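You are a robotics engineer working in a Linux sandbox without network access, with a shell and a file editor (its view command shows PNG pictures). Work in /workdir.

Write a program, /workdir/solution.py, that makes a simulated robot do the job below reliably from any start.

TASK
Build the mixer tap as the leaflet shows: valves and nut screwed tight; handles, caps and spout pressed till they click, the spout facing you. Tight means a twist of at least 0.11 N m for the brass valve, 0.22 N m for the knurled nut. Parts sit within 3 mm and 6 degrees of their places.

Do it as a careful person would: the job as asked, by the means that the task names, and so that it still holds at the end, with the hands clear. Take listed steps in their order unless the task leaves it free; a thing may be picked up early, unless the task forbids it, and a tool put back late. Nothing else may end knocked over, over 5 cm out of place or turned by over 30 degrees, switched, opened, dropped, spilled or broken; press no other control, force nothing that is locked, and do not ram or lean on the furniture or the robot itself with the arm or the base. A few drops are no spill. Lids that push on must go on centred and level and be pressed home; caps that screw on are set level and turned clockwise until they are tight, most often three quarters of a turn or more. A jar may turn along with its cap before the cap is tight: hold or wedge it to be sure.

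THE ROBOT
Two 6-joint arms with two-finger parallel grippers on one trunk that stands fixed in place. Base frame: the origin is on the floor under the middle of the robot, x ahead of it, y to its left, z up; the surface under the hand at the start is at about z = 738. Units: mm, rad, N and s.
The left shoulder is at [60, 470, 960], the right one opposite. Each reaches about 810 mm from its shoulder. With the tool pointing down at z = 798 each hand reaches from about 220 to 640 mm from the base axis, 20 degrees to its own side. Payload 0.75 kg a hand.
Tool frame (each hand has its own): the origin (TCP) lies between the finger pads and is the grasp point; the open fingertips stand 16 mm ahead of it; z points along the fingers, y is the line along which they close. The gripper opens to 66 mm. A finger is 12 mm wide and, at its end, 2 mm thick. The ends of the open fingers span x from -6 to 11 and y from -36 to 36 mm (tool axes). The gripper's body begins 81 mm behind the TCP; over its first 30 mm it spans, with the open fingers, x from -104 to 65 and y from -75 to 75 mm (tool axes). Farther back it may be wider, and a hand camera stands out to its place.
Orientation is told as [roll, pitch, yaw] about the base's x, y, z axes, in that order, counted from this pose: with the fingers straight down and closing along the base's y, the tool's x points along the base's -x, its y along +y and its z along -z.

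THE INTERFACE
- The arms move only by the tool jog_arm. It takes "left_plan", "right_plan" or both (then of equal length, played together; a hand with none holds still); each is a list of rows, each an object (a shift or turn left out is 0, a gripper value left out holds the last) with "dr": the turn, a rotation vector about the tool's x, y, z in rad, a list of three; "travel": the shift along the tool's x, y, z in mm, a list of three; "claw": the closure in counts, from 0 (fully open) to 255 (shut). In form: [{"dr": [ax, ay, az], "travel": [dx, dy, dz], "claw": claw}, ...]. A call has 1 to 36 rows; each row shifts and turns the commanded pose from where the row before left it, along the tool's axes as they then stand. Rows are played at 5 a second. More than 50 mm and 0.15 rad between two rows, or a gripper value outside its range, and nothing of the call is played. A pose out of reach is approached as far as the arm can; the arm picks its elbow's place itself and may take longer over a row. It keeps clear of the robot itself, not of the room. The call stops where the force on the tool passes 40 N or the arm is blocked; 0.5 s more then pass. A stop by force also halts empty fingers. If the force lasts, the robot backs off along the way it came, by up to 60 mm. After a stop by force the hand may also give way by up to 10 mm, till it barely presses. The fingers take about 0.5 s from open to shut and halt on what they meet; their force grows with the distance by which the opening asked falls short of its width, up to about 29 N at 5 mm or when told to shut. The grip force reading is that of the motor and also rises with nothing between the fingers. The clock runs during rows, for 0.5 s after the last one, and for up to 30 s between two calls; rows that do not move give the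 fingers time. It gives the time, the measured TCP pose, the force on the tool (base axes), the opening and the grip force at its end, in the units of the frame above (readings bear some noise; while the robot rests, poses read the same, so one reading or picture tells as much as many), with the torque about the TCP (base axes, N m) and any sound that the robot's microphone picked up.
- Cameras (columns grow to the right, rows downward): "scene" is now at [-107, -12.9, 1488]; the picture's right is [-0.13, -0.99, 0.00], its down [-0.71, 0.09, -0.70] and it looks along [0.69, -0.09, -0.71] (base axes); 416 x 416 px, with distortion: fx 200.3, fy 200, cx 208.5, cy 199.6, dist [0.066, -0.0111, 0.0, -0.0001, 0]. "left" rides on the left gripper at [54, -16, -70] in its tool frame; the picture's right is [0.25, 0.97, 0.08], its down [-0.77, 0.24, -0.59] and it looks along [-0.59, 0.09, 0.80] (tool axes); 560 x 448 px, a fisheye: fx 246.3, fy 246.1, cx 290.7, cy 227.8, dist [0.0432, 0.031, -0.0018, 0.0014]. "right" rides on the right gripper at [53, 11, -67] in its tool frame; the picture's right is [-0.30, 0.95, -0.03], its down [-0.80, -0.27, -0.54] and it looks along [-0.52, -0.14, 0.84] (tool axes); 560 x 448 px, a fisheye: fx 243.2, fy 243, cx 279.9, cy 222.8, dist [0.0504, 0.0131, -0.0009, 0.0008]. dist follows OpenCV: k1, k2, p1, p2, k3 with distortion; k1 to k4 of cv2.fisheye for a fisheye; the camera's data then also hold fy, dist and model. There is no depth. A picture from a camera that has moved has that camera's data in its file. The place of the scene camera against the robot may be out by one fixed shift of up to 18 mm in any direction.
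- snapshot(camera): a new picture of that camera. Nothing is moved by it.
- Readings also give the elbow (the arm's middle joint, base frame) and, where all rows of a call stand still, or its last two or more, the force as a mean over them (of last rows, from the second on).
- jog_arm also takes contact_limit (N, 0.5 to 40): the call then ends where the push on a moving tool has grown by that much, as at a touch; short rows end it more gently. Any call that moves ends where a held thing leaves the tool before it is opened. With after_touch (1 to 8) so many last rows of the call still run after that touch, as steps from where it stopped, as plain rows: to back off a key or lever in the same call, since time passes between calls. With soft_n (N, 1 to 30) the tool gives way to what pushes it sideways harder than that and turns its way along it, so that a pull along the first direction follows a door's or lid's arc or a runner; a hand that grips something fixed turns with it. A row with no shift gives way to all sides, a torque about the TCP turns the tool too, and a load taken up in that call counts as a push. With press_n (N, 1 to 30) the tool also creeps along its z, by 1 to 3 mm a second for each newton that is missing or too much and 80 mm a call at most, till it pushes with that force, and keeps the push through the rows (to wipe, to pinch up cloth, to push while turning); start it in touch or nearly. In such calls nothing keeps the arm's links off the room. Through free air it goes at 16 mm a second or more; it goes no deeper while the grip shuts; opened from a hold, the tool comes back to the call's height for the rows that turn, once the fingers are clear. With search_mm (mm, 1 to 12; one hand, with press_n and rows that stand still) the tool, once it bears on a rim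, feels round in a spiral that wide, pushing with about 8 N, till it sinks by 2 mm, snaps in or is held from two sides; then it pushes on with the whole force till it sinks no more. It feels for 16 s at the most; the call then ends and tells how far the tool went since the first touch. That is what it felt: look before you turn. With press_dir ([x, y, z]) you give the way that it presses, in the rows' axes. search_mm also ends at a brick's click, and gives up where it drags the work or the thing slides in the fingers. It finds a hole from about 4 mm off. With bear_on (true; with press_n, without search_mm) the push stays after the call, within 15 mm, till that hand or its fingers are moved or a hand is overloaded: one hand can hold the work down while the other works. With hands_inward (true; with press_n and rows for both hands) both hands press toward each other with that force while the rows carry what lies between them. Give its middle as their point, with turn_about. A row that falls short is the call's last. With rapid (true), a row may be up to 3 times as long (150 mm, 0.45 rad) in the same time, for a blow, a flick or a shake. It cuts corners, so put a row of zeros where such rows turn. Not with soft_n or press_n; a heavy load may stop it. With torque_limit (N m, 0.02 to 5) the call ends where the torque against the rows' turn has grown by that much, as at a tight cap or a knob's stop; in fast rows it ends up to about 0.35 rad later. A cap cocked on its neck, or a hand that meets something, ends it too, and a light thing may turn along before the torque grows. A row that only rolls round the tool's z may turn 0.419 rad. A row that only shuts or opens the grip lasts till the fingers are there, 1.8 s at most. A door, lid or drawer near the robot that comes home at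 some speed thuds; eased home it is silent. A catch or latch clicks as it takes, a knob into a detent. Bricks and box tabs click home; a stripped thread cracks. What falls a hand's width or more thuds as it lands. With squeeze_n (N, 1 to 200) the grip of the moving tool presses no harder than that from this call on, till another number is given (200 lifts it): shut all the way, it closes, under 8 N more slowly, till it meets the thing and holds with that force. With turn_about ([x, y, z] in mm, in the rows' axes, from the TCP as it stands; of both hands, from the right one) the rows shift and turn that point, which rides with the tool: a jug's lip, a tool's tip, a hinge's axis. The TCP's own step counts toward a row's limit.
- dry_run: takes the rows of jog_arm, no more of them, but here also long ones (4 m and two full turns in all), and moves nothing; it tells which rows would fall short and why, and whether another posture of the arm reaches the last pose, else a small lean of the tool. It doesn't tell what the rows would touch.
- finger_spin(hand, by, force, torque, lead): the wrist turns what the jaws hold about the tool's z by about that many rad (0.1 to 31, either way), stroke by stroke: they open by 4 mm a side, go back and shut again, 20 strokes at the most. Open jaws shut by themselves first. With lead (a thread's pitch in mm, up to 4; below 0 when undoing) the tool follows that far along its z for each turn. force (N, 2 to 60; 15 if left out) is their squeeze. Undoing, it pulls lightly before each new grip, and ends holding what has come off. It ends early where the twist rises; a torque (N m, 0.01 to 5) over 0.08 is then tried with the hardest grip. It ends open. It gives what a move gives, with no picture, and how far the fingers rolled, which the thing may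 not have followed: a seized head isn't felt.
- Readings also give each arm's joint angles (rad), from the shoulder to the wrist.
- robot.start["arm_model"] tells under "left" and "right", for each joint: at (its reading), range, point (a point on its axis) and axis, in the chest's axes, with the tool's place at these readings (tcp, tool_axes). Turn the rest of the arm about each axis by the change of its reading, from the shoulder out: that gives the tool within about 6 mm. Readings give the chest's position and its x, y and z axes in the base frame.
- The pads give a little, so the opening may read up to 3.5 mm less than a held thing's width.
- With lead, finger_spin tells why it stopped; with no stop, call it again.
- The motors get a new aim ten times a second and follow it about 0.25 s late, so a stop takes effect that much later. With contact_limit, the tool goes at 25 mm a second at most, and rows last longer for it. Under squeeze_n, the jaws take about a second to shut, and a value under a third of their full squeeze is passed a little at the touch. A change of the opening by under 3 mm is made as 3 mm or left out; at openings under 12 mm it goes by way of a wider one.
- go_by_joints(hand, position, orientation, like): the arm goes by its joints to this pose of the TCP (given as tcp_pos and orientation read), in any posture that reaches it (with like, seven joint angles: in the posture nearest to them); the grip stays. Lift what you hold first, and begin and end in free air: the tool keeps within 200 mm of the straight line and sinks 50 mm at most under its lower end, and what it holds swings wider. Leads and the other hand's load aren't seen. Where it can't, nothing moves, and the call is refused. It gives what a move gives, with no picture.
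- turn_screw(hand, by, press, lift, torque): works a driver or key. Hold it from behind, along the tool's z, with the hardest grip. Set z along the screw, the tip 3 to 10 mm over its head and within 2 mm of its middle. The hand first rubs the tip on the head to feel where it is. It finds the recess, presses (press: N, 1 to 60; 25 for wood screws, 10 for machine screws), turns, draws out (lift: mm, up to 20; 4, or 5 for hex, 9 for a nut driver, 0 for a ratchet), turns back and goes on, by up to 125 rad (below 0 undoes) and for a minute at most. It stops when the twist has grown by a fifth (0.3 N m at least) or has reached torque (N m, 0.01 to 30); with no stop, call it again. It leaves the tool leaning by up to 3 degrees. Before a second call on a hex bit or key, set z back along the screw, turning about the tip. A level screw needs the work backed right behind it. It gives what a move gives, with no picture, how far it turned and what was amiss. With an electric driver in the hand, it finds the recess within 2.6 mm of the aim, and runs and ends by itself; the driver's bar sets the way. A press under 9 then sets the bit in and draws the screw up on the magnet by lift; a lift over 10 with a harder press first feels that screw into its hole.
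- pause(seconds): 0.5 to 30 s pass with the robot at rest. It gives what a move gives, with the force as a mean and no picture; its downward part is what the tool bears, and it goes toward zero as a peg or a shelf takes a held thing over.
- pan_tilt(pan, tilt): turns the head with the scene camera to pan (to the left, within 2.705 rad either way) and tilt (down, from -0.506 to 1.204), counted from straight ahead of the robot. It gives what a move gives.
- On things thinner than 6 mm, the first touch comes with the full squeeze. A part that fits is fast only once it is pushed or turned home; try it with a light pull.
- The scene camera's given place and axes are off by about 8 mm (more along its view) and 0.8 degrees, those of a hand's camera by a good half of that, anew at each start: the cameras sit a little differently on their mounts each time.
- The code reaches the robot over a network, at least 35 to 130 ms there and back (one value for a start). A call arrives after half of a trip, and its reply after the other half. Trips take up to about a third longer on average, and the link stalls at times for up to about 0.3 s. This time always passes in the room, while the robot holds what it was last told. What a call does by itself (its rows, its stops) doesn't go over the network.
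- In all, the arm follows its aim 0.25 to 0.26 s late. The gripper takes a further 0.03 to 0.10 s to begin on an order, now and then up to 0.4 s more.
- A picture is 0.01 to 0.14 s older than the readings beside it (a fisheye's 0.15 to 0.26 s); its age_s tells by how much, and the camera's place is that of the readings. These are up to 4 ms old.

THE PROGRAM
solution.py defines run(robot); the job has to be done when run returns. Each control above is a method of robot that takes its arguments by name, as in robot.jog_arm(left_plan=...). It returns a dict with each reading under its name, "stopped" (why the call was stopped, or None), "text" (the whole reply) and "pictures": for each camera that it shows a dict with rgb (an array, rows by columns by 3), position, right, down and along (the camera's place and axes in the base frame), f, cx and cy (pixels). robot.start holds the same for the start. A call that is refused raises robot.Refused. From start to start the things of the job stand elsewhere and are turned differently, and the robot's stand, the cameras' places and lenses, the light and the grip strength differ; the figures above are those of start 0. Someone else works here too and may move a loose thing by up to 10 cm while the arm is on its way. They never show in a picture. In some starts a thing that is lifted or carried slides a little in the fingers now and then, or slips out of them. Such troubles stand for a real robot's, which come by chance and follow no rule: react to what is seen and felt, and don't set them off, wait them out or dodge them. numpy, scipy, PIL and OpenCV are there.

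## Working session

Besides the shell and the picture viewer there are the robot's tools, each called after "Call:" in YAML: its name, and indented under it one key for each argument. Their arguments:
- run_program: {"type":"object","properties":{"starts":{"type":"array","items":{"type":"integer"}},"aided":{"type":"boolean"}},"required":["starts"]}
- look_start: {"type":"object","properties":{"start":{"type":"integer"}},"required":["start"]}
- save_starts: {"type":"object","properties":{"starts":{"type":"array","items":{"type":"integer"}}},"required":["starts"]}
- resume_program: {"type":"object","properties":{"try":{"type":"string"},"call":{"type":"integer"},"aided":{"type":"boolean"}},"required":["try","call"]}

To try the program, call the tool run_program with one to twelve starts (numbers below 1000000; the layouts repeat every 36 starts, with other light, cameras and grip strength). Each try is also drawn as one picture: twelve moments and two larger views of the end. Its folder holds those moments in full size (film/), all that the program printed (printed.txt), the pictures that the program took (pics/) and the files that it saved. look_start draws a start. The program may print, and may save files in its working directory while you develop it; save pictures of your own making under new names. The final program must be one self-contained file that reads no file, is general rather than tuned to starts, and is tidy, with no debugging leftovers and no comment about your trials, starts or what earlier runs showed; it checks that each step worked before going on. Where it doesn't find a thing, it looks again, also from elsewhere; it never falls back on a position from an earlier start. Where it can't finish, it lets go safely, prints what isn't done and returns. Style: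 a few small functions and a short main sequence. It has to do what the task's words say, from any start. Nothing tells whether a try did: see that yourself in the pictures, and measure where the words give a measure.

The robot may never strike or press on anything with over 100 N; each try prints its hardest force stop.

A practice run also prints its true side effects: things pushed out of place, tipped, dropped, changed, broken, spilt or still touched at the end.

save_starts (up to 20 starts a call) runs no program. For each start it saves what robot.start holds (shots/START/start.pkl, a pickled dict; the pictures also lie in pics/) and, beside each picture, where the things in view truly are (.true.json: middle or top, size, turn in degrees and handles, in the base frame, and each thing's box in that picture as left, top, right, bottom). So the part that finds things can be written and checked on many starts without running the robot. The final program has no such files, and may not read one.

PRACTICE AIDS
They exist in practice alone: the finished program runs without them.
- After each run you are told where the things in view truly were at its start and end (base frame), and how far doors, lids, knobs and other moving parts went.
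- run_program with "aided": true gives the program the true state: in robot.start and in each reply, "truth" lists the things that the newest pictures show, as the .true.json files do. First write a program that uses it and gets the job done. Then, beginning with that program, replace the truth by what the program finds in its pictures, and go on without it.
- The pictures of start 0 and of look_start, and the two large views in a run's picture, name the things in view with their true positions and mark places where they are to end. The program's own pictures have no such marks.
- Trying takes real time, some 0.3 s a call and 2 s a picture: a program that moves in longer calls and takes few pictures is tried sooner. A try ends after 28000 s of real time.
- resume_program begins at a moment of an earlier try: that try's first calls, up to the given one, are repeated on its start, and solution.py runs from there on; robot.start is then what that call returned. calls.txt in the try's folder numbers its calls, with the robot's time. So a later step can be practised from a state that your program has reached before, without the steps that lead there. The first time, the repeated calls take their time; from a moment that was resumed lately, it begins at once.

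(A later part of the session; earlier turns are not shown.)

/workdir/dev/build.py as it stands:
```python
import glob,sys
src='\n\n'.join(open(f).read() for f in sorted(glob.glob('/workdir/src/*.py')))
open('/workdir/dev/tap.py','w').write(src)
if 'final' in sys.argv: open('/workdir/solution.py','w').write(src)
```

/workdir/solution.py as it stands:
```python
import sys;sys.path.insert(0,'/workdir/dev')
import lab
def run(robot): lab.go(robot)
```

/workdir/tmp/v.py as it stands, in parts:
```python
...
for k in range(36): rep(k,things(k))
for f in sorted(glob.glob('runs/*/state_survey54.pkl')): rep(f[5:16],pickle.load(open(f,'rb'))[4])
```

```bash
cd /workdir; sed 's/state_survey//; s/ [0-9]* MB//; s/margins//' tmp/det.txt | awk '{b=""; if(index($0,"BAD")) b=substr($0,index($0,"BAD")); print $1,$2,$5,$6,$8,$9,b}'; grep -h "stopped" runs/045_start162/printed.txt | head -3
```

```text
3_start131/70 33 0.47han 0.54cov 0.09:han0.47>hant177 0.12:han0.54>hant175 
3_start138/70 37 0.46han 0.48cov 0.07:han0.50>hant180 0.08:han0.46>hant177 
4_start145/70 28 0.53han 0.54han 0.08:han0.54>hant178 0.09:han0.53>hant179 
4_start147/70 35 0.53han 0.55cov 0.07:han0.55>hant179 0.10:cov0.55>covt177 
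3_start104/70 32 0.49han 0.51han 0.07:han0.49>hant178 0.08:han0.51>hant178 
3_start117/70 37 0.51han 0.55cov 0.08:han0.51>hant178 0.08:han0.56>hant177 
3_start122/70 43 0.50spo 0.51han 0.08:han0.51>hant176 0.11:han0.53>hant179 
3_start129/70 35 0.55cov 0.55han 0.08:han0.59>hant179 0.09:han0.55>hant177 
4_start148/70 31 0.50cov 0.51han 0.08:han0.51>hant177 0.11:han0.53>hant178 
4_start149/70 37 0.50han 0.55spo 0.07:cov0.57>covt178 0.08:han0.61>hant178 
4_start151/70 27 0.52cov 0.53val 0.08:han0.56>hant178 0.09:cov0.52>covt177 
4_start154/70 38 0.46han 0.49val 0.09:han0.50>hant179 0.09:han0.46>hant176 
4_start155/70 34 0.52cov 0.54han 0.07:han0.54>hant178 0.10:cov0.52>covt178 
4_start156/70 32 0.52han 0.54han 0.07:han0.52>hant179 0.09:han0.54>hant173 
4_start157/70 33 0.46spo 0.49val 0.03:han0.52>hant178 0.10:cov0.49>covt177 
4_start159/70 33 0.46han 0.53cov 0.07:han0.46>hant174 0.10:cov0.53>covt177 
4_start162/70 34 0.54han 0.56spo 0.07:han0.57>hant179 0.09:han0.54>hant178 
4_start163/70 28 0.50han 0.50nut 0.07:han0.57>hant178 0.08:han0.50>hant176 
5_start145/70 29 0.53han 0.54han 0.07:han0.53>hant179 0.09:han0.54>hant180 
5_start149/70 31 0.50han 0.55spo 0.08:han0.50>hant178 0.09:cov0.57>covt178 
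5_start151/70 25 0.50cov 0.53val 0.06:han0.56>hant179 0.08:cov0.50>covt178 
5_start155/70 36 0.53cov 0.54cov 0.07:han0.54>hant178 0.10:cov0.53>covt177 
5_start156/70 32 0.52han 0.54cov 0.07:han0.52>hant179 0.09:han0.56>hant177 
5_start157/70 31 0.46spo 0.47val 0.05:han0.53>hant178 0.10:han0.52>hant177 
5_start159/70 31 0.46han 0.53val 0.08:han0.46>hant175 0.09:cov0.53>covt177 
5_start162/70 34 0.53han 0.56spo 0.09:han0.53>hant179 0.09:han0.59>hant177 
101_70 35 0.54cov 0.54han 0.06:han0.54>hant178 0.11:cov0.54>covt178 
108_70 31 0.51han 0.51cov 0.07:han0.51>hant176 0.11:han0.58>hant177 
110_70 29 0.53cov 0.53han 0.10:han0.56>hant179 0.11:han0.53>hant176 
114_70 33 0.52cov 0.53val 0.10:han0.53>hant180 0.11:cov0.52>covt177 
116_70 27 0.51spo 0.53han 0.10:han0.53>hant179 0.10:han0.54>hant174 
124_70 46 0.37bus 0.47han 0.04:bus0.37>bust10 0.07:han0.47>hant178 
125_70 36 0.52han 0.53val 0.10:han0.52>hant178 0.11:cov0.56>covt151 
136_70 28 0.50han 0.51bus 0.09:han0.57>hant177 0.12:cov0.57>covt177 
137_70 41 0.48han 0.52cov 0.06:han0.56>hant178 0.09:cov0.52>covt177 
140_70 31 0.53han 0.53han 0.09:han0.53>hant177 0.09:han0.53>hant179 
45_70 35 0.45cov 0.47han 0.07:han0.47>hant176 0.07:cov0.45>covt157 
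52_70 50 0.43bus 0.49han 0.08:han0.56>hant179 0.09:bus0.43>bust11 
59_70 36 0.46han 0.51val 0.09:han0.46>hant177 0.12:cov0.51>covt178 
64_70 61 0.39bus 0.50cov 0.05:bus0.39>bust15 0.09:han0.51>hant177 
92_70 41 0.45han 0.49spo 0.06:han0.45>hant178 0.06:han0.53>hant179 
68_70 38 0.49han 0.49cov 0.08:han0.50>hant179 0.08:han0.49>hant179 
74_70 33 0.49han 0.50cov 0.05:han0.49>hant178 0.09:cov0.50>covt154 
80_70 39 0.50han 0.50cov 0.08:han0.50>hant179 0.09:han0.51>hant176 
89_70 28 0.53han 0.53han 0.10:han0.53>hant179 0.11:han0.53>hant174 
```

```bash
cd /workdir && export OMP_NUM_THREADS=1 OPENBLAS_NUM_THREADS=1 && python dev/build.py final && wc solution.py && python -c "import solution" && awk 'length>120' solution.py | wc -l && grep -n "print(\|open(\|imwrite\|pickle\|save" solution.py
```

```text
 2001 11519 90251 solution.py
0
636:    def open(self, width=WIDEST):
640:        self.open(0)
1027:            arm.open(width)
1054:    arm.open()
1222:    arm.open(min(openings, key=lambda opening: round(min(99, crowding(arm, part.frame @ grip, opening, obstacles)))))
1283:    arm.open(arm.width + 12)
1502:    arm.open(opening)
1514:        arm.open(arm.width + 14)
1517:        arm.open()
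1550:        arm.open(26)
1813:    arm.open()
1837:        arm.open()
1859:    arm.open(kind.press_width * world.scale)
1871:    arm.open()
1942:                arm.open(arm.width + 12)
1959:        print(f"Trouble: {trouble}.")
1992:            print("Not done: the body does not face the robot.")
1996:            print("Not done: a hand still holds a part.")
1998:            print("Not done: the board is not back in its place.")
2001:        print("Not mounted:", ", ".join(name for name, _, _ in left))
```

```bash
cd /workdir && sed -n 1,700p solution.py
```

```text
"""Build the mixer tap.

The board, the body and the parts are found by fitting their outlines to the pictures. The same
fits tell how far each arm's joint readings are off. Sizes are nominal: they are multiplied by one
common scale, which is measured as well. Units are mm, rad and N; poses are 4 x 4 matrices.
"""
from collections import Counter
from copy import copy
from dataclasses import dataclass, replace
from itertools import combinations, product

import cv2
import numpy as np
from numpy import pi
from numpy.linalg import inv, norm
from scipy.spatial import ConvexHull
from scipy.spatial.transform import Rotation


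class Failed(Exception):
    """A step did not work."""


# ---------------------------------------------------------------- poses

def pose(vector):
    """The pose with this rotation vector and shift."""
    out = np.eye(4)
    out[:3, :3] = cv2.Rodrigues(np.array(vector[:3], float))[0]
    out[:3, 3] = vector[3:]
    return out


def at(x, y, z):
    return pose([0, 0, 0, x, y, z])


def rx(angle):
    return pose([angle, 0, 0, 0, 0, 0])


def ry(angle):
    return pose([0, angle, 0, 0, 0, 0])


def rz(angle):
    return pose([0, 0, angle, 0, 0, 0])


def scaled(scale):
    return np.diag([scale, scale, scale, 1.0])


def turn_of(frame):
    return Rotation.from_matrix(frame[:3, :3]).as_rotvec()


def yaw_of(frame):
    return np.arctan2(frame[1, 0], frame[0, 0])


def wrap(angle):
    return (angle + pi) % (2 * pi) - pi


def apply(frame, points):
    return np.asarray(points) @ frame[:3, :3].T + frame[:3, 3]


def between(start, end, share):
    """The pose that lies this share of the straight way from start to end."""
    return at(*(end - start)[:3, 3] * share) @ start @ pose([*turn_of(inv(start) @ end) * share, 0, 0, 0])


DOWN = ry(pi)


# ---------------------------------------------------------------- shapes

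class Shape:
    """Convex solids and samples of their edges.

    A solid is (planes, middle, radius). A sample is a point, a tangent and two normals: it is
    part of the outline unless both normals face the eye or both face away.
    """

    def __init__(self, edges=(), solids=()):
        self.edges = np.reshape(edges, (-1, 4, 3))
        self.solids = list(solids)

    def __add__(self, other):
        return Shape(np.vstack([self.edges, other.edges]), self.solids + other.solids)

    def moved(self, frame):
        scale, back = norm(frame[:3, 0]), inv(frame)
        edges = self.edges @ frame[:3, :3].T
        edges[:, 0] += frame[:3, 3]
        return Shape(edges, [(planes @ back * scale, apply(frame, middle), radius * scale)
                             for planes, middle, radius in self.solids])

    def hides(self, points, eye):
        hidden = np.zeros(len(points), bool)
        length = norm(eye - points, axis=1)
        ray = (eye - points) / length[:, None]
        for planes, middle, radius in self.solids:
            off = eye - middle
            near = np.flatnonzero(off @ off - (ray @ off) ** 2 < radius ** 2)
            if len(near):
                rate = ray[near] @ planes[:, :3].T + 1e-9
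                cut = -(points[near] @ planes[:, :3].T + planes[:, 3] + 0.2) / rate
                leave = np.where(rate > 0, cut, length[near, None]).min(1)
                hidden[near] |= np.where(rate < 0, cut, 0).max(1) < leave
        return hidden

    def outline(self, eye):
        facing = ((eye - self.edges[:, :1]) * self.edges[:, 2:]).sum(2)
        edges = self.edges[facing.prod(1) <= 0]
        return edges[~self.hides(edges[:, 0], eye)]

    def distance(self, points, most=30):
        """How far each point is at least from the solids."""
        gap = np.full(len(points), float(most))
        low, high = points.min(0), points.max(0)
        for planes, middle, radius in self.solids:
            if norm(middle - middle.clip(low, high)) < radius + most:
                near = ((points - middle) ** 2).sum(1) < (radius + most) ** 2
                outside = (points[near] @ planes[:, :3].T + planes[:, 3]).max(1)
                gap[near] = np.minimum(gap[near], outside)
        return gap


def solid(corners):
    corners = np.array(corners, float)
    middle = (corners.min(0) + corners.max(0)) / 2
    planes = np.unique(ConvexHull(corners).equations.round(4), axis=0)
    return Shape(solids=[(planes, middle, norm(corners - middle, axis=1).max())])


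def line(start, end, step=4):
    way = np.subtract(end, start)
    count = max(1, int(norm(way) / step))
    return Shape([[start + way * (i + 0.5) / count, way / norm(way), 0 * way, 0 * way]
                  for i in range(count)])


def join(shapes):
    return sum(shapes, Shape())


def loop(corners, z, step=5):
    return join(line((*a, z), (*b, z), step) for a, b in zip(corners, np.roll(corners, 1, 0)))


def oblong(x, y, half_x, half_y):
    return np.array([(-1, -1), (1, -1), (1, 1), (-1, 1)]) * (half_x, half_y) + (x, y)


def slab(corners, low, high, step):
    return solid([(*c, z) for c in corners for z in (low, high)]) + loop(corners, high, step)


def prism(corners, low, high, step):
    uprights = join(line((*c, low), (*c, high)) for c in corners)
    return slab(corners, low, high, step) + loop(corners, low, step) + uprights


def around(count, radius=1.0, z=0.0, phase=0.0):
    angle = np.arange(count) * 2 * pi / count + phase
    return np.c_[radius * np.cos(angle), radius * np.sin(angle), np.full(count, z)]


def rim(radius, z):
    count = int(np.clip(2.4 * radius, 14, 40))
    none = around(count, 0)
    return Shape(np.stack([around(count, radius, z), around(count, phase=pi / 2), none, none], 1))


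def turned(profile, step=3.5):
    """A convex solid of revolution with its side lines, from pairs of radius and height."""
    points, samples = np.array([(radius, 0, z) for radius, z in profile], float), []
    normals = np.cross((0, 1, 0), np.diff(points, axis=0))
    for start, end, normal in zip(points, points[1:], normals):
        samples += [(point, way, apply(rz(-pi / 32), normal), apply(rz(pi / 32), normal))
                    for point, way, _, _ in line(start, end, step).edges]
    samples += [(point, (0, 1, 0), *pair) for point, *pair in zip(points[1:], normals, normals[1:])]
    return (join(Shape(samples).moved(rz(i * pi / 16)) for i in range(32))
            + solid(np.vstack([around(20, radius, z) for radius, z in profile])))


def barrel(radius, low, high):
    return turned([(radius, low), (radius, high)])


def sleeve(radius, bore, low, high):
    return barrel(radius, low, high) + rim(radius, high) + rim(bore, high)


def board_shape():
    socket = sleeve(16.8, 10.1, 0, 13.5)
    cap_seat = barrel(13.2, 0, 12.2) + rim(13.2, 12.2)
    ring_seat = Shape(solids=barrel(17, 0, 8).solids)
    fixtures = [(socket, -190, 0), (socket, 190, 0), (cap_seat, -270, -95), (cap_seat, 270, -95),
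                (ring_seat, -190, -95), (ring_seat, 190, -95),
                (barrel(8.6, 0, 14) + rim(8.6, 14), -275, -10),
                (barrel(16.8, 0, 30) + rim(16.8, 0) + rim(16.8, 30), 345, 20)]
    plate = oblong(0, 0, 390, 150)
    return (slab(plate, -12, 0, 12) + loop(plate, -12, 12)
            + join(shape.moved(at(x, y, 0)) for shape, x, y in fixtures))


def body_shape():
    deck = np.vstack([around(16, 27, phase=-pi / 2)[:9, :2] + (83, 0),
                      [(-100, 27), (-107, 24), (-110, 17), (-110, -17), (-107, -24), (-100, -27)]])
    ends = join(sleeve(13.3, 9.9, 50, 61).moved(at(x, 0, 0)) + loop(oblong(x, -42, 25, 9), 24.8)
                for x in (-80, 80))
    return (prism(oblong(0, 0, 129.8, 54.8), 0.2, 24.3, 7) + slab(deck, 24, 48.7, 8)
            + sleeve(16, 13.2, 50, 84.6) + ends)


def handle_shape():
    spoke = turned([(3.2, 12), (3.2, 18)], 2) + turned([(3.2, 18), (4.8, 23), (4.8, 25.7), (2.5, 27.6)], 1.5)
    return (sleeve(12, 6.9, 0, 25) + rim(12, 0)
            + join(spoke.moved(rz(i * pi / 2) @ at(0, 0, 14.3) @ ry(pi / 2)) for i in range(4)))


def spout_shape():
    bend = join(barrel(9.1, -7.5, 7.5).moved(at(0, -48, 129.5) @ rx(a) @ at(0, 48, 0))
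                for a in (np.arange(10) + 0.5) * pi / 10)
    outlet = barrel(11, 105.5, 122) + rim(11, 105.5) + rim(11, 122) + barrel(9.1, 122, 129.5)
    return (barrel(9.2, 0, 28.5) + rim(9.2, 0) + barrel(13, 28.5, 31.7) + rim(13, 31.7) + rim(9.4, 31.8)
            + barrel(9.1, 31.7, 129.5) + bend + outlet.moved(at(0, -96, 0)))


SHAPES = {
    "board": board_shape(),
    "body": body_shape(),
    "ring": barrel(22.7, 0, 7) + rim(22.7, 0) + rim(22.7, 7) + rim(21.3, 9) + rim(14, 9),
    "valve": (barrel(8.9, 0, 11) + rim(8.7, 0) + prism(around(6, 12.5)[:, :2], 11, 25.5, 3.5)
              + barrel(7.9, 26, 31) + rim(7.9, 31) + barrel(3.9, 31, 54) + rim(3.7, 54)),
    "cover": barrel(18.4, 0, 25) + rim(18.5, 0) + rim(18.4, 25) + rim(15.3, 28) + rim(4.5, 28),
    "bush": (barrel(12.4, 0, 20) + rim(12.4, 0) + rim(9.7, 0) + rim(16, 20)
             + sleeve(16, 9.7, 20, 28)),
    "nut": barrel(21.3, 0, 22) + rim(21.3, 0) + rim(17, 0) + rim(19.7, 24.5) + rim(10.5, 24.5),
    "handle": handle_shape(),
    "cap": barrel(6, 0, 4.3) + rim(6, 0) + barrel(10.3, 4.3, 12.5) + rim(10.3, 4.3) + rim(10.3, 12.5),
    "spout": spout_shape(),
}

# One finger in the tool frame, with y counted from its pad: two solids and its sharpest edges.
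FINGER = [[(8.5, 0, 16), (8.5, 1.8, 16), (-1, 0, 16), (-1, 1.8, 16),
           (-27, 7, -54), (22, 7, -54), (20, 27, -41), (-22, 27, -41)],
          [(16, 19, -23), (18, 33, -28), (22, 42, -42), (24, 42, -85), (24, 7, -85),
           (-30, 7, -85), (-30, 42, -85), (-27, 7, -50), (-22, 40, -42), (-17, 19, -23)]]
FINGER_SOLID = join(solid(corners) for corners in FINGER)
FINGER_BACK = line((8.7, 2.6, 14), (17.1, 20.5, -27))
FINGER_PAD = line((7.5, 0.1, 15.9), (0, -0.2, 15.1), 1.8) + line((-1.6, 0, 14), (-26.1, 6.9, -53.9))


def finger_frames(width):
    return [np.diag([1.0, side, 1, 1]) @ at(0, width / 2, 0) for side in (-1, 1)]


# ---------------------------------------------------------------- fitting outlines to pictures

def sample(image, pixels, how=cv2.INTER_LINEAR):
    where = pixels.astype("f4").reshape(len(pixels), -1, 2)
    return cv2.remap(image, where, None, how).reshape(pixels.shape[:-1] + image.shape[2:])


class View:
    """A picture, the pose of its camera and the shape of whatever rides in front of that."""

    def __init__(self, picture):
        self.lens = picture
        self.image = cv2.GaussianBlur(picture["rgb"].astype("f4"), (0, 0), 0.6)
        axes = np.transpose([picture["right"], picture["down"], picture["along"]])
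        self.frame = pose([*turn_of(axes), *picture["position"]])
        self.cover = Shape()
        self.edge_maps, self.tints, self.located = {}, None, False

    @property
    def eye(self):
        return self.frame[:3, 3]

    def project(self, points):
        """The pixels of points in the camera's frame."""
        lens, k = self.lens, self.lens["dist"]
        off = np.hypot(points[..., 0], points[..., 1]) + 1e-9
        r = np.arctan2(off, points[..., 2])
        if lens["model"] != "fisheye":
            r, k = np.tan(r.clip(0, 1.05)), (k[0], k[1], k[4], 0)
        s = r * r
        r = r * (1 + s * (k[0] + s * (k[1] + s * (k[2] + s * k[3]))))
        return points[..., :2] * (r / off)[..., None] * (lens["f"], lens["fy"]) + (lens["cx"], lens["cy"])

    def shows(self, points, others=Shape()):
        local = apply(inv(self.frame), points)
        pixels = self.project(local)
        shown = ((pixels > 4) & (pixels < np.subtract(self.image.shape[1::-1], 5))).all(1)
        shown &= local[:, 2] > 0.47 * norm(local, axis=1)
        shown[shown] = ~(self.cover + others).hides(points[shown], self.eye)
        return shown

    def values(self, image, points):
        """What an image of this view holds at these points."""
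        return sample(image, self.project(apply(inv(self.frame), points)))

    def outline(self, shape, frame, others=Shape()):
        """The samples of a shape's edges that this picture should show."""
        edges = shape.outline(apply(inv(frame), self.eye))
        return edges[self.shows(apply(frame, edges[:, 0]), others)]

    def edge_map(self, blur):
        """Strength (in thousandths) and doubled direction of the edge at each pixel."""
        if blur not in self.edge_maps:
            image = cv2.GaussianBlur(np.log(self.image + 15), (0, 0), blur)
            gx, gy = cv2.Sobel(image, -1, 1, 0) * blur, cv2.Sobel(image, -1, 0, 1) * blur
            field = np.stack([(gx * gx - gy * gy).sum(2), 2 * (gx * gy).sum(2)], 2)
            self.edge_maps[blur] = (1000 * field / (norm(field, axis=2, keepdims=True) + 0.7)).astype("i2")
        return self.edge_maps[blur]

    def crossings(self, pixels, normals, reach):
        """Offsets and strengths (0 to 1) of the four best edges along each normal."""
        steps = np.arange(-reach - 1.5, reach + 1.6, 0.5)
        beside = np.array([-1.5, 0, 1.5])[:, None] * (normals[:, None, None, ::-1] * (1, -1))
        across = pixels[:, None] + steps[:, None] * normals[:, None]
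        strip = sample(self.image, across[:, :, None] + beside, cv2.INTER_CUBIC)
        strip /= strip.mean((1, 2, 3), keepdims=True) + 15
        jump = (strip[:, 4:] - strip[:, :-4]).mean(2)
        size = np.sqrt(jump.mean(2) ** 2 + 4 * jump.var(2))
        askew = np.abs((strip[:, 3:-3, 2] - strip[:, 3:-3, 0]).mean(2))
        before, here, after = size[:, :-2], size[:, 1:-1], size[:, 2:]
        peak = (here > before) & (here >= after)
        strength = peak * (here - 0.47 * askew).clip(0) ** 2
        offset = steps[3:-3] + peak * (before - after) / np.minimum(before + after - 2 * here, -1e-6) / 4
        best = np.argsort(-strength, 1)[:, :4]
        return (np.take_along_axis(offset, best, 1),
                np.take_along_axis(strength / (strength + 0.15 ** 2), best, 1))


class Fit:
    """Finds the numbers x for which outlines fall on the edges in pictures.

    outlines holds pairs of a view and edge samples; frames(x) gives for each pair the samples'
    frame as seen from the camera. mean and spread (a covariance) are what is known beforehand.
    """

    def __init__(self, outlines, frames, mean, spread):
        self.outlines, self.frames = outlines, frames
        self.mean, self.spread = np.array(mean, float), spread
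        self.x, self.covariance = self.mean, spread
        self.found = [np.zeros(len(edges)) for _, edges in outlines]

    @property
    def support(self):
        """The share of the samples that lie on an edge."""
        return sum(f.sum() for f in self.found) / (sum(map(len, self.found)) + 5)

    def linear(self, x):
        frames = np.array([self.frames(x + d) for d in 1e-4 * np.eye(len(x) + 1, len(x), -1)])
        for i, (view, edges) in enumerate(self.outlines):
            if len(edges):
                turned = edges[:, 0] @ frames[:, i, :3, :3].transpose(0, 2, 1)
                pixels = view.project(turned + frames[:, i, None, :3, 3])
                along = view.project(apply(frames[0, i], edges[:, 0] + 0.2 * edges[:, 1])) - pixels[0]
< truncated lines 366-383 >
... = normals[some].T, slopes[:, some].astype("f4")
            seen = sample(view.edge_map(blur), pixels[some].astype("f4") + np.tensordot(draws, slopes, 1))
            score += seen.reshape(count, -1) @ np.c_[nx * nx - ny * ny, 2 * nx * ny].astype("f4").ravel()
            total += len(nx)
        order = np.argsort(-score)
        return self.mean + draws[order], score[order] / total / 1000

    def refine(self, x, reaches=(8, 4, 2)):
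        known = inv(self.spread)
        for reach in reaches:
            rows = [(np.full(len(pixels), i), (slopes * normals).sum(2).T,
                     *view.crossings(pixels, normals, reach))
                    for i, view, pixels, normals, slopes in self.linear(x)]
            if not rows:
                return self
            owner, slope, offset, strength = map(np.concatenate, zip(*rows))
            step = np.zeros(len(x))
            for sigma in np.geomspace(0.6, 0.25, 6) * reach:
                miss = offset - (slope @ step)[:, None]
                weight = strength * np.exp(-0.5 * (miss / sigma) ** 2)
                weight /= (weight.sum(1, keepdims=True) + 0.15) * 6 * sigma ** 2
                certainty = slope.T @ (slope * weight.sum(1)[:, None]) + known
                pull = slope.T @ (weight * miss).sum(1) + known @ (self.mean - x - step)
                step += np.linalg.solve(certainty, pull)
            x = x + step
        found = (np.sqrt(strength) * np.exp(-0.5 * miss ** 2)).max(1)
        self.x, self.covariance = x, inv((certainty + certainty.T) / 2)
        self.found = [found[owner == i] for i in range(len(self.outlines))]
        return self

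    def search(self, count, tries=4, blur=2.0, reaches=(8, 4, 2)):
        """The best of the fits that start from the best guesses."""
        starts = [self.mean, *self.guesses(count, blur)[0][:tries]]
        fits = [Fit(self.outlines, self.frames, self.mean, self.spread).refine(x, reaches) for x in starts]
        return max(fits, key=lambda fit: fit.support)


def spread_of(*sigmas):
    return np.diag(np.square(np.hstack(sigmas)))


def fit_mount(views, widths, mount):
    """Where a hand's camera truly sits, from pictures of its own fingers."""
    outlines = []
    for view, width in zip(views, widths):
        for frame in finger_frames(width):
            pad_shows = apply(inv(frame), mount[:3, 3])[1] < -10
            finger = FINGER_BACK + FINGER_PAD if pad_shows else FINGER_BACK
            outlines.append((view, finger.moved(frame).edges))
    fit = Fit(outlines, lambda x: [inv(mount @ pose(x))] * len(outlines), np.zeros(6),
              spread_of([0.007] * 3, 3, 3, 8)).search(20000, 8)
    return mount @ pose(fit.x), fit.support


# ---------------------------------------------------------------- arms

UPPER_ARM, FOREARM, WRIST = (59.55, 0, 300), 300, 199.7
JOINT_RANGE = np.array([(-2.5, 2.5), (-0.9, 1.17), (0.42, 2.7), (-2.2, 2.2), (0.3, 2.12), (-3, 3)])
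JOINT_STIFFNESS = 170e3
WIDEST = 66
ROOM = 26
REST = {"travel": [0, 0, 0]}


def lattice(xs, ys, zs):
    return np.array(list(product(xs, ys, zs)), float)


GRIPPER_POINTS = np.vstack([lattice(np.linspace(-27, 25, 5), np.linspace(-76, 76, 11), (-97, -73)),
                            lattice(np.linspace(-104, -44, 5), (-24, -8, 8, 24), (-135, -115, -95)),
                            lattice((38, 53, 68), np.linspace(-30, 30, 5), (-82, -58)),
                            lattice((-38, 0, 38), (-38, 0, 38), (-130, -165, -200, -235))])
TRUNK = solid(lattice((0, 180), (-700, 700), (600, 836)))
FOREARM_POINTS = lattice([28], (-28, 0, 28), range(75, 301, 25))
FINGER_POINTS = np.unique(np.vstack([np.linspace(a, b, 7) for a, b in combinations(FINGER[0], 2)]
                                    + [FINGER[1]]).round(), axis=0)


def hand_points(width):
    return np.vstack([GRIPPER_POINTS] + [apply(f, FINGER_POINTS) for f in finger_frames(width)])


class Ear:
    """Notes when something clicks home."""
    clicked = False

    def hear(self, reply):
        self.clicked |= any(word in reply["text"].partition("heard")[2] for word in ("snap", "click"))
        return reply


class Arm:
    """One arm. Its true joint angles are the readings plus a bias that the pictures reveal.

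    The joints stick, so each is aimed ahead of its goal by the friction in the way it is to move.
    """

    def __init__(self, robot, ear, side):
        self.robot, self.ear, self.side = robot, ear, side
        self.sign = 1 if side == "left" else -1
        self.shoulder = np.array([60.0, 470 * self.sign, 960])
        self.home = at(270, 470 * self.sign, 1020) @ DOWN
        self.bias, self.trim, self.lead = np.zeros(6), np.zeros((2, 6)), np.zeros(6)
        self.held, self.hold, self.busy = None, np.eye(4), False
        self.read(robot.start)
        self.aim = self.angles
        self.mount = inv(self.tool) @ View(robot.start["pictures"][side]).frame

    @property
    def joints(self):
        return self.angles + self.bias

    @property
    def tool(self):
        return self.forward(self.joints)

    @property
    def from_home(self):
        return norm((self.tool - self.home)[:3, 3])

    def elbow(self, q):
        return pose([0, 0, q[0], *self.shoulder]) @ ry(q[1]) @ pose([0, q[2], 0, *UPPER_ARM])

    def forward(self, q):
        return self.elbow(q) @ pose([0, 0, q[3], 0, 0, FOREARM]) @ ry(q[4]) @ pose([0, 0, q[5], 0, 0, WRIST])

    def hull(self, q, points):
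        """Where these points of the tool frame and the forearm's underside are."""
        return np.vstack([apply(self.forward(q), points), apply(self.elbow(q), FOREARM_POINTS)])

    def gaps(self, q, points, obstacles, most):
        """The hull's distances from the obstacles and, by the readings, from the robot's own trunk."""
        return np.minimum(obstacles.distance(self.hull(q, points), most),
                          TRUNK.distance(self.hull(q - self.bias, points), most))

    def inverse(self, tool):
        """The joint angles for a pose, or for a stack of poses."""
        x, y, z = np.moveaxis(tool[..., :3, 3] - WRIST * tool[..., :3, 2] - self.shoulder, -1, 0)
        upper, kink = norm(UPPER_ARM), np.arctan2(UPPER_ARM[0], UPPER_ARM[2])
        bend = np.arccos(np.clip((x * x + y * y + z * z - upper ** 2 - FOREARM ** 2)
                                 / (2 * upper * FOREARM), -1, 1))
        swing = np.arctan2(y, x)
        lean = (np.arctan2(np.hypot(x, y), z)
                - np.arctan2(FOREARM * np.sin(bend), upper + FOREARM * np.cos(bend)))
        ahead, left, up, _ = np.moveaxis(tool, (-2, -1), (0, 1))
        level = (ahead + 1j * left) * np.exp(-1j * swing)
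        steep = (up + 1j * level.real) * np.exp(-1j * (lean + bend))
        return np.stack([swing, lean - kink, bend + kink, np.arctan2(level[2].imag, steep[2].imag),
                         np.arccos(steep[2].real.clip(-1, 1)),
                         np.arctan2(steep[1].real, -steep[0].real)], -1)

    def reaches(self, tool):
        q = self.inverse(tool)
        inside = (q - self.bias > JOINT_RANGE[:, 0]) & (q - self.bias < JOINT_RANGE[:, 1])
        return (inside & (np.abs(q) < 3.06)).all(-1)

    def read(self, reply):
        turn = Rotation.from_euler("xyz", reply[f"{self.side}_orientation"]).as_rotvec()
        self.angles = self.inverse(pose([*turn, *reply[f"{self.side}_tcp_pos"]]) @ DOWN)
        self.posture = list(reply[f"{self.side}_joint angles"])
        self.width = reply[f"{self.side}_width"]
        self.force = np.array(reply[f"{self.side}_contact_force"])
        self.twist = reply[f"{self.side}_wrist_torque"][2]
        self.stopped = reply.get("stopped")
        self.ear.hear(reply)
        if self.stopped:
            self.aim = self.angles

    def anchor(self):
        """Command the present pose outright, so that the aim is known. Needs free air."""
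        self.aim = self.angles + self.friction(self.angles)[0]
        aim = self.forward(self.aim) @ DOWN
        angles = Rotation.from_matrix(aim[:3, :3]).as_euler("xyz")
        self.read(self.robot.go_by_joints(hand=self.side, position=list(aim[:3, 3]),
                                          orientation=list(angles), like=self.posture))

    def jog(self, rows, **options):
        for first in range(0, len(rows), 36):
            plan = {f"{self.side}_plan": rows[first:first + 36]}
            self.read(self.robot.jog_arm(**plan, **options))
            if self.stopped:
                return

    def rows_to(self, aim):
        start, end = self.forward(self.aim), self.forward(aim)
        turn, way = turn_of(inv(start) @ end), (inv(start) @ end)[:3, 3]
        count = 1 + int(max(norm(turn) / 0.145, norm(way) / 48))
        self.aim = aim
        return [{"dr": list(turn / count),
                 "travel": list(apply(pose([*(-turn * i / count), 0, 0, 0]), way / count))}
                for i in range(count)]

    def friction(self, q):
        """Middle and half width of the band within which the aim does not move a joint."""
        reach = norm(self.forward(q)[:2, 3] - self.shoulder[:2])
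        return self.trim + np.array([(0, 2 - 0.054 * reach, -4, 0, 0, 0),
                                     (3, 8 + 0.019 * reach, 7, 2, 3.5, 2)]) / 1000

    def give(self, q, push):
        """How far the aim must lie beyond these angles for the tool to push down that hard."""
        height = np.array([self.forward(q + d)[2, 3] for d in 1e-4 * np.eye(7, 6, -1)])
        return push * (height[0] - height[1:]) / 1e-4 / JOINT_STIFFNESS

    def rows_along(self, path, push):
        """Rows that lead through these joint angles, and come to rest."""
        last, rows = self.joints, []
        middle, band = self.friction(last)
        self.lead = ((self.aim - self.angles - middle) / band).clip(-1, 1)
        for q in path:
            middle, band = self.friction(q)
            self.lead, last = (self.lead + (q - last) / 0.001).clip(-1, 1), q
            rows += self.rows_to(q - self.bias + middle + self.lead * band + self.give(q, push))
        return rows + [REST] * 2

    def follow(self, path, push=None):
        """Go through these joint angles. With no push given, the way is free: learn from the miss."""
        self.jog(self.rows_along(path, push or 0))
        if push is None:
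            if self.stopped:
                raise Failed(f"the arm was stopped ({self.stopped})")
            miss = (path[-1] - self.joints).clip(-0.008, 0.008) * (np.abs(self.lead) > 0.9)
            self.trim += 0.3 * miss, np.maximum(0.15 * miss * self.lead, 0.001 - self.friction(path[-1])[1])

    def straight(self, start, end, step):
        count = 1 + int(max(norm((end - start)[:3, 3]), 300 * norm(turn_of(inv(start) @ end))) / step)
        return [self.inverse(between(start, end, (i + 1) / count)) for i in range(count)]

    def move(self, goal, step=8, push=None):
        self.follow(self.straight(self.tool, goal, step), push)

    def run_in(self, start, goal, push=None):
        """Go to start, and from there to the goal with each joint moving steadily one way."""
        first, last = self.inverse(start), self.inverse(goal)
        before = first - np.copysign(0.004, last - first + 1e-4)
        self.follow(self.straight(self.tool, start, 8) + [before, before, first]
                    + self.straight(start, goal, 3), push)

    def settle(self, start, goal, within):
        """Repeat a run-in until it ends that near the goal."""
        for _ in range(4):
            self.run_in(start, goal)
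            miss = apply(goal, (0, 0, 20)) - apply(self.tool, (0, 0, 20))
            if norm(miss * (1, 1, 0.5)) < within:
                return

    def roll(self, angle, step, **options):
        count = 1 + int(abs(angle) / step)
        self.aim = self.aim + (0, 0, 0, 0, 0, angle)
        self.jog([{"dr": [0, 0, angle / count]}] * count, **options)

    def relax(self):
        self.jog(self.rows_to(self.angles + self.friction(self.angles)[0]))

    def open(self, width=WIDEST):
        self.jog([{"claw": int(np.clip((WIDEST - width) / WIDEST * 255, 0, 255))}, REST])

    def shut(self):
        self.open(0)

    def view(self):
        return View(self.ear.hear(self.robot.snapshot(camera=self.side))["pictures"][self.side])


class Route:
    """Finds joint angles that lead an arm to a goal without touching anything."""

    def __init__(self, arm, points, obstacles, goal):
        self.arm, self.points, self.obstacles = arm, points, obstacles
        self.limits = (JOINT_RANGE + arm.bias[:, None]).T
        self.ends = arm.joints, np.clip(arm.inverse(goal), *self.limits)
        self.top = max(arm.tool[2, 3], goal[2, 3])

    def gap(self, q):
        return self.arm.gaps(q, self.points, self.obstacles, ROOM + 2).min()

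    def steps(self, first, last):
        way = (self.arm.forward(last) - self.arm.forward(first))[:3, 3]
        return list(np.linspace(first, last, 3 + 2 * int(max(np.abs(last - first).max() / 0.11, norm(way) / 32))))

    def across(self, first, last, least):
        """The way on which all joints move evenly, if it has the more room the farther it is from its ends."""
        path = self.steps(first, last)
        more = 2 * np.arange(len(path)) - 3
        rooms = np.minimum(self.gap(first) + more, self.gap(last) + more[::-1]).clip(least, ROOM)
        return all(self.gap(q) > room for q, room in zip(path, rooms)) and path[2::2]

    def climb(self, q, rise):
        tool, least = self.arm.forward(q), min(6, self.gap(q) - 1)
        path = np.clip([q] + self.arm.straight(tool, at(0, 0, self.top + rise - tool[2, 3]) @ tool, 20), *self.limits)
        return all(self.gap(q) > least for q in path) and list(path)

    def plain(self):
        """The direct way, or one that leads up, across and down."""
        path = self.across(*self.ends, 10)
        for rise in (15, 40, 70, 110, 160, 220):
            if not path:
                up, down = (self.climb(q, rise) for q in self.ends)
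                over = up and down and self.across(up[-1], down[-1], 17)
                path = over and up[1:] + over[:-1] + down[::-1]
        return path

    def grow(self, tree, target):
        """Lengthen the nearest of a tree's paths; gives that path if it gets to the target."""
        path = min(tree, key=lambda path: norm((path[-1] - target) * (5, 5, 4, 2, 2, 1)))
        least = min(17, self.gap(path[0]) - 1)
        for q in self.steps(path[-1], target)[1:]:
            if self.gap(q) <= min(17, least + len(path) / 2):
                return None
            path = path + [q]
            tree.append(path)
        return path

    def winding(self):
        """A way on which two random trees from both ends meet."""
        trees, chance = [[[q]] for q in self.ends], np.random.default_rng(0)
        for i in range(1500):
            via = np.clip(chance.normal(self.ends[i % 2], 0.4), *self.limits)
            if self.arm.forward(via)[2, 3] > self.top:
```

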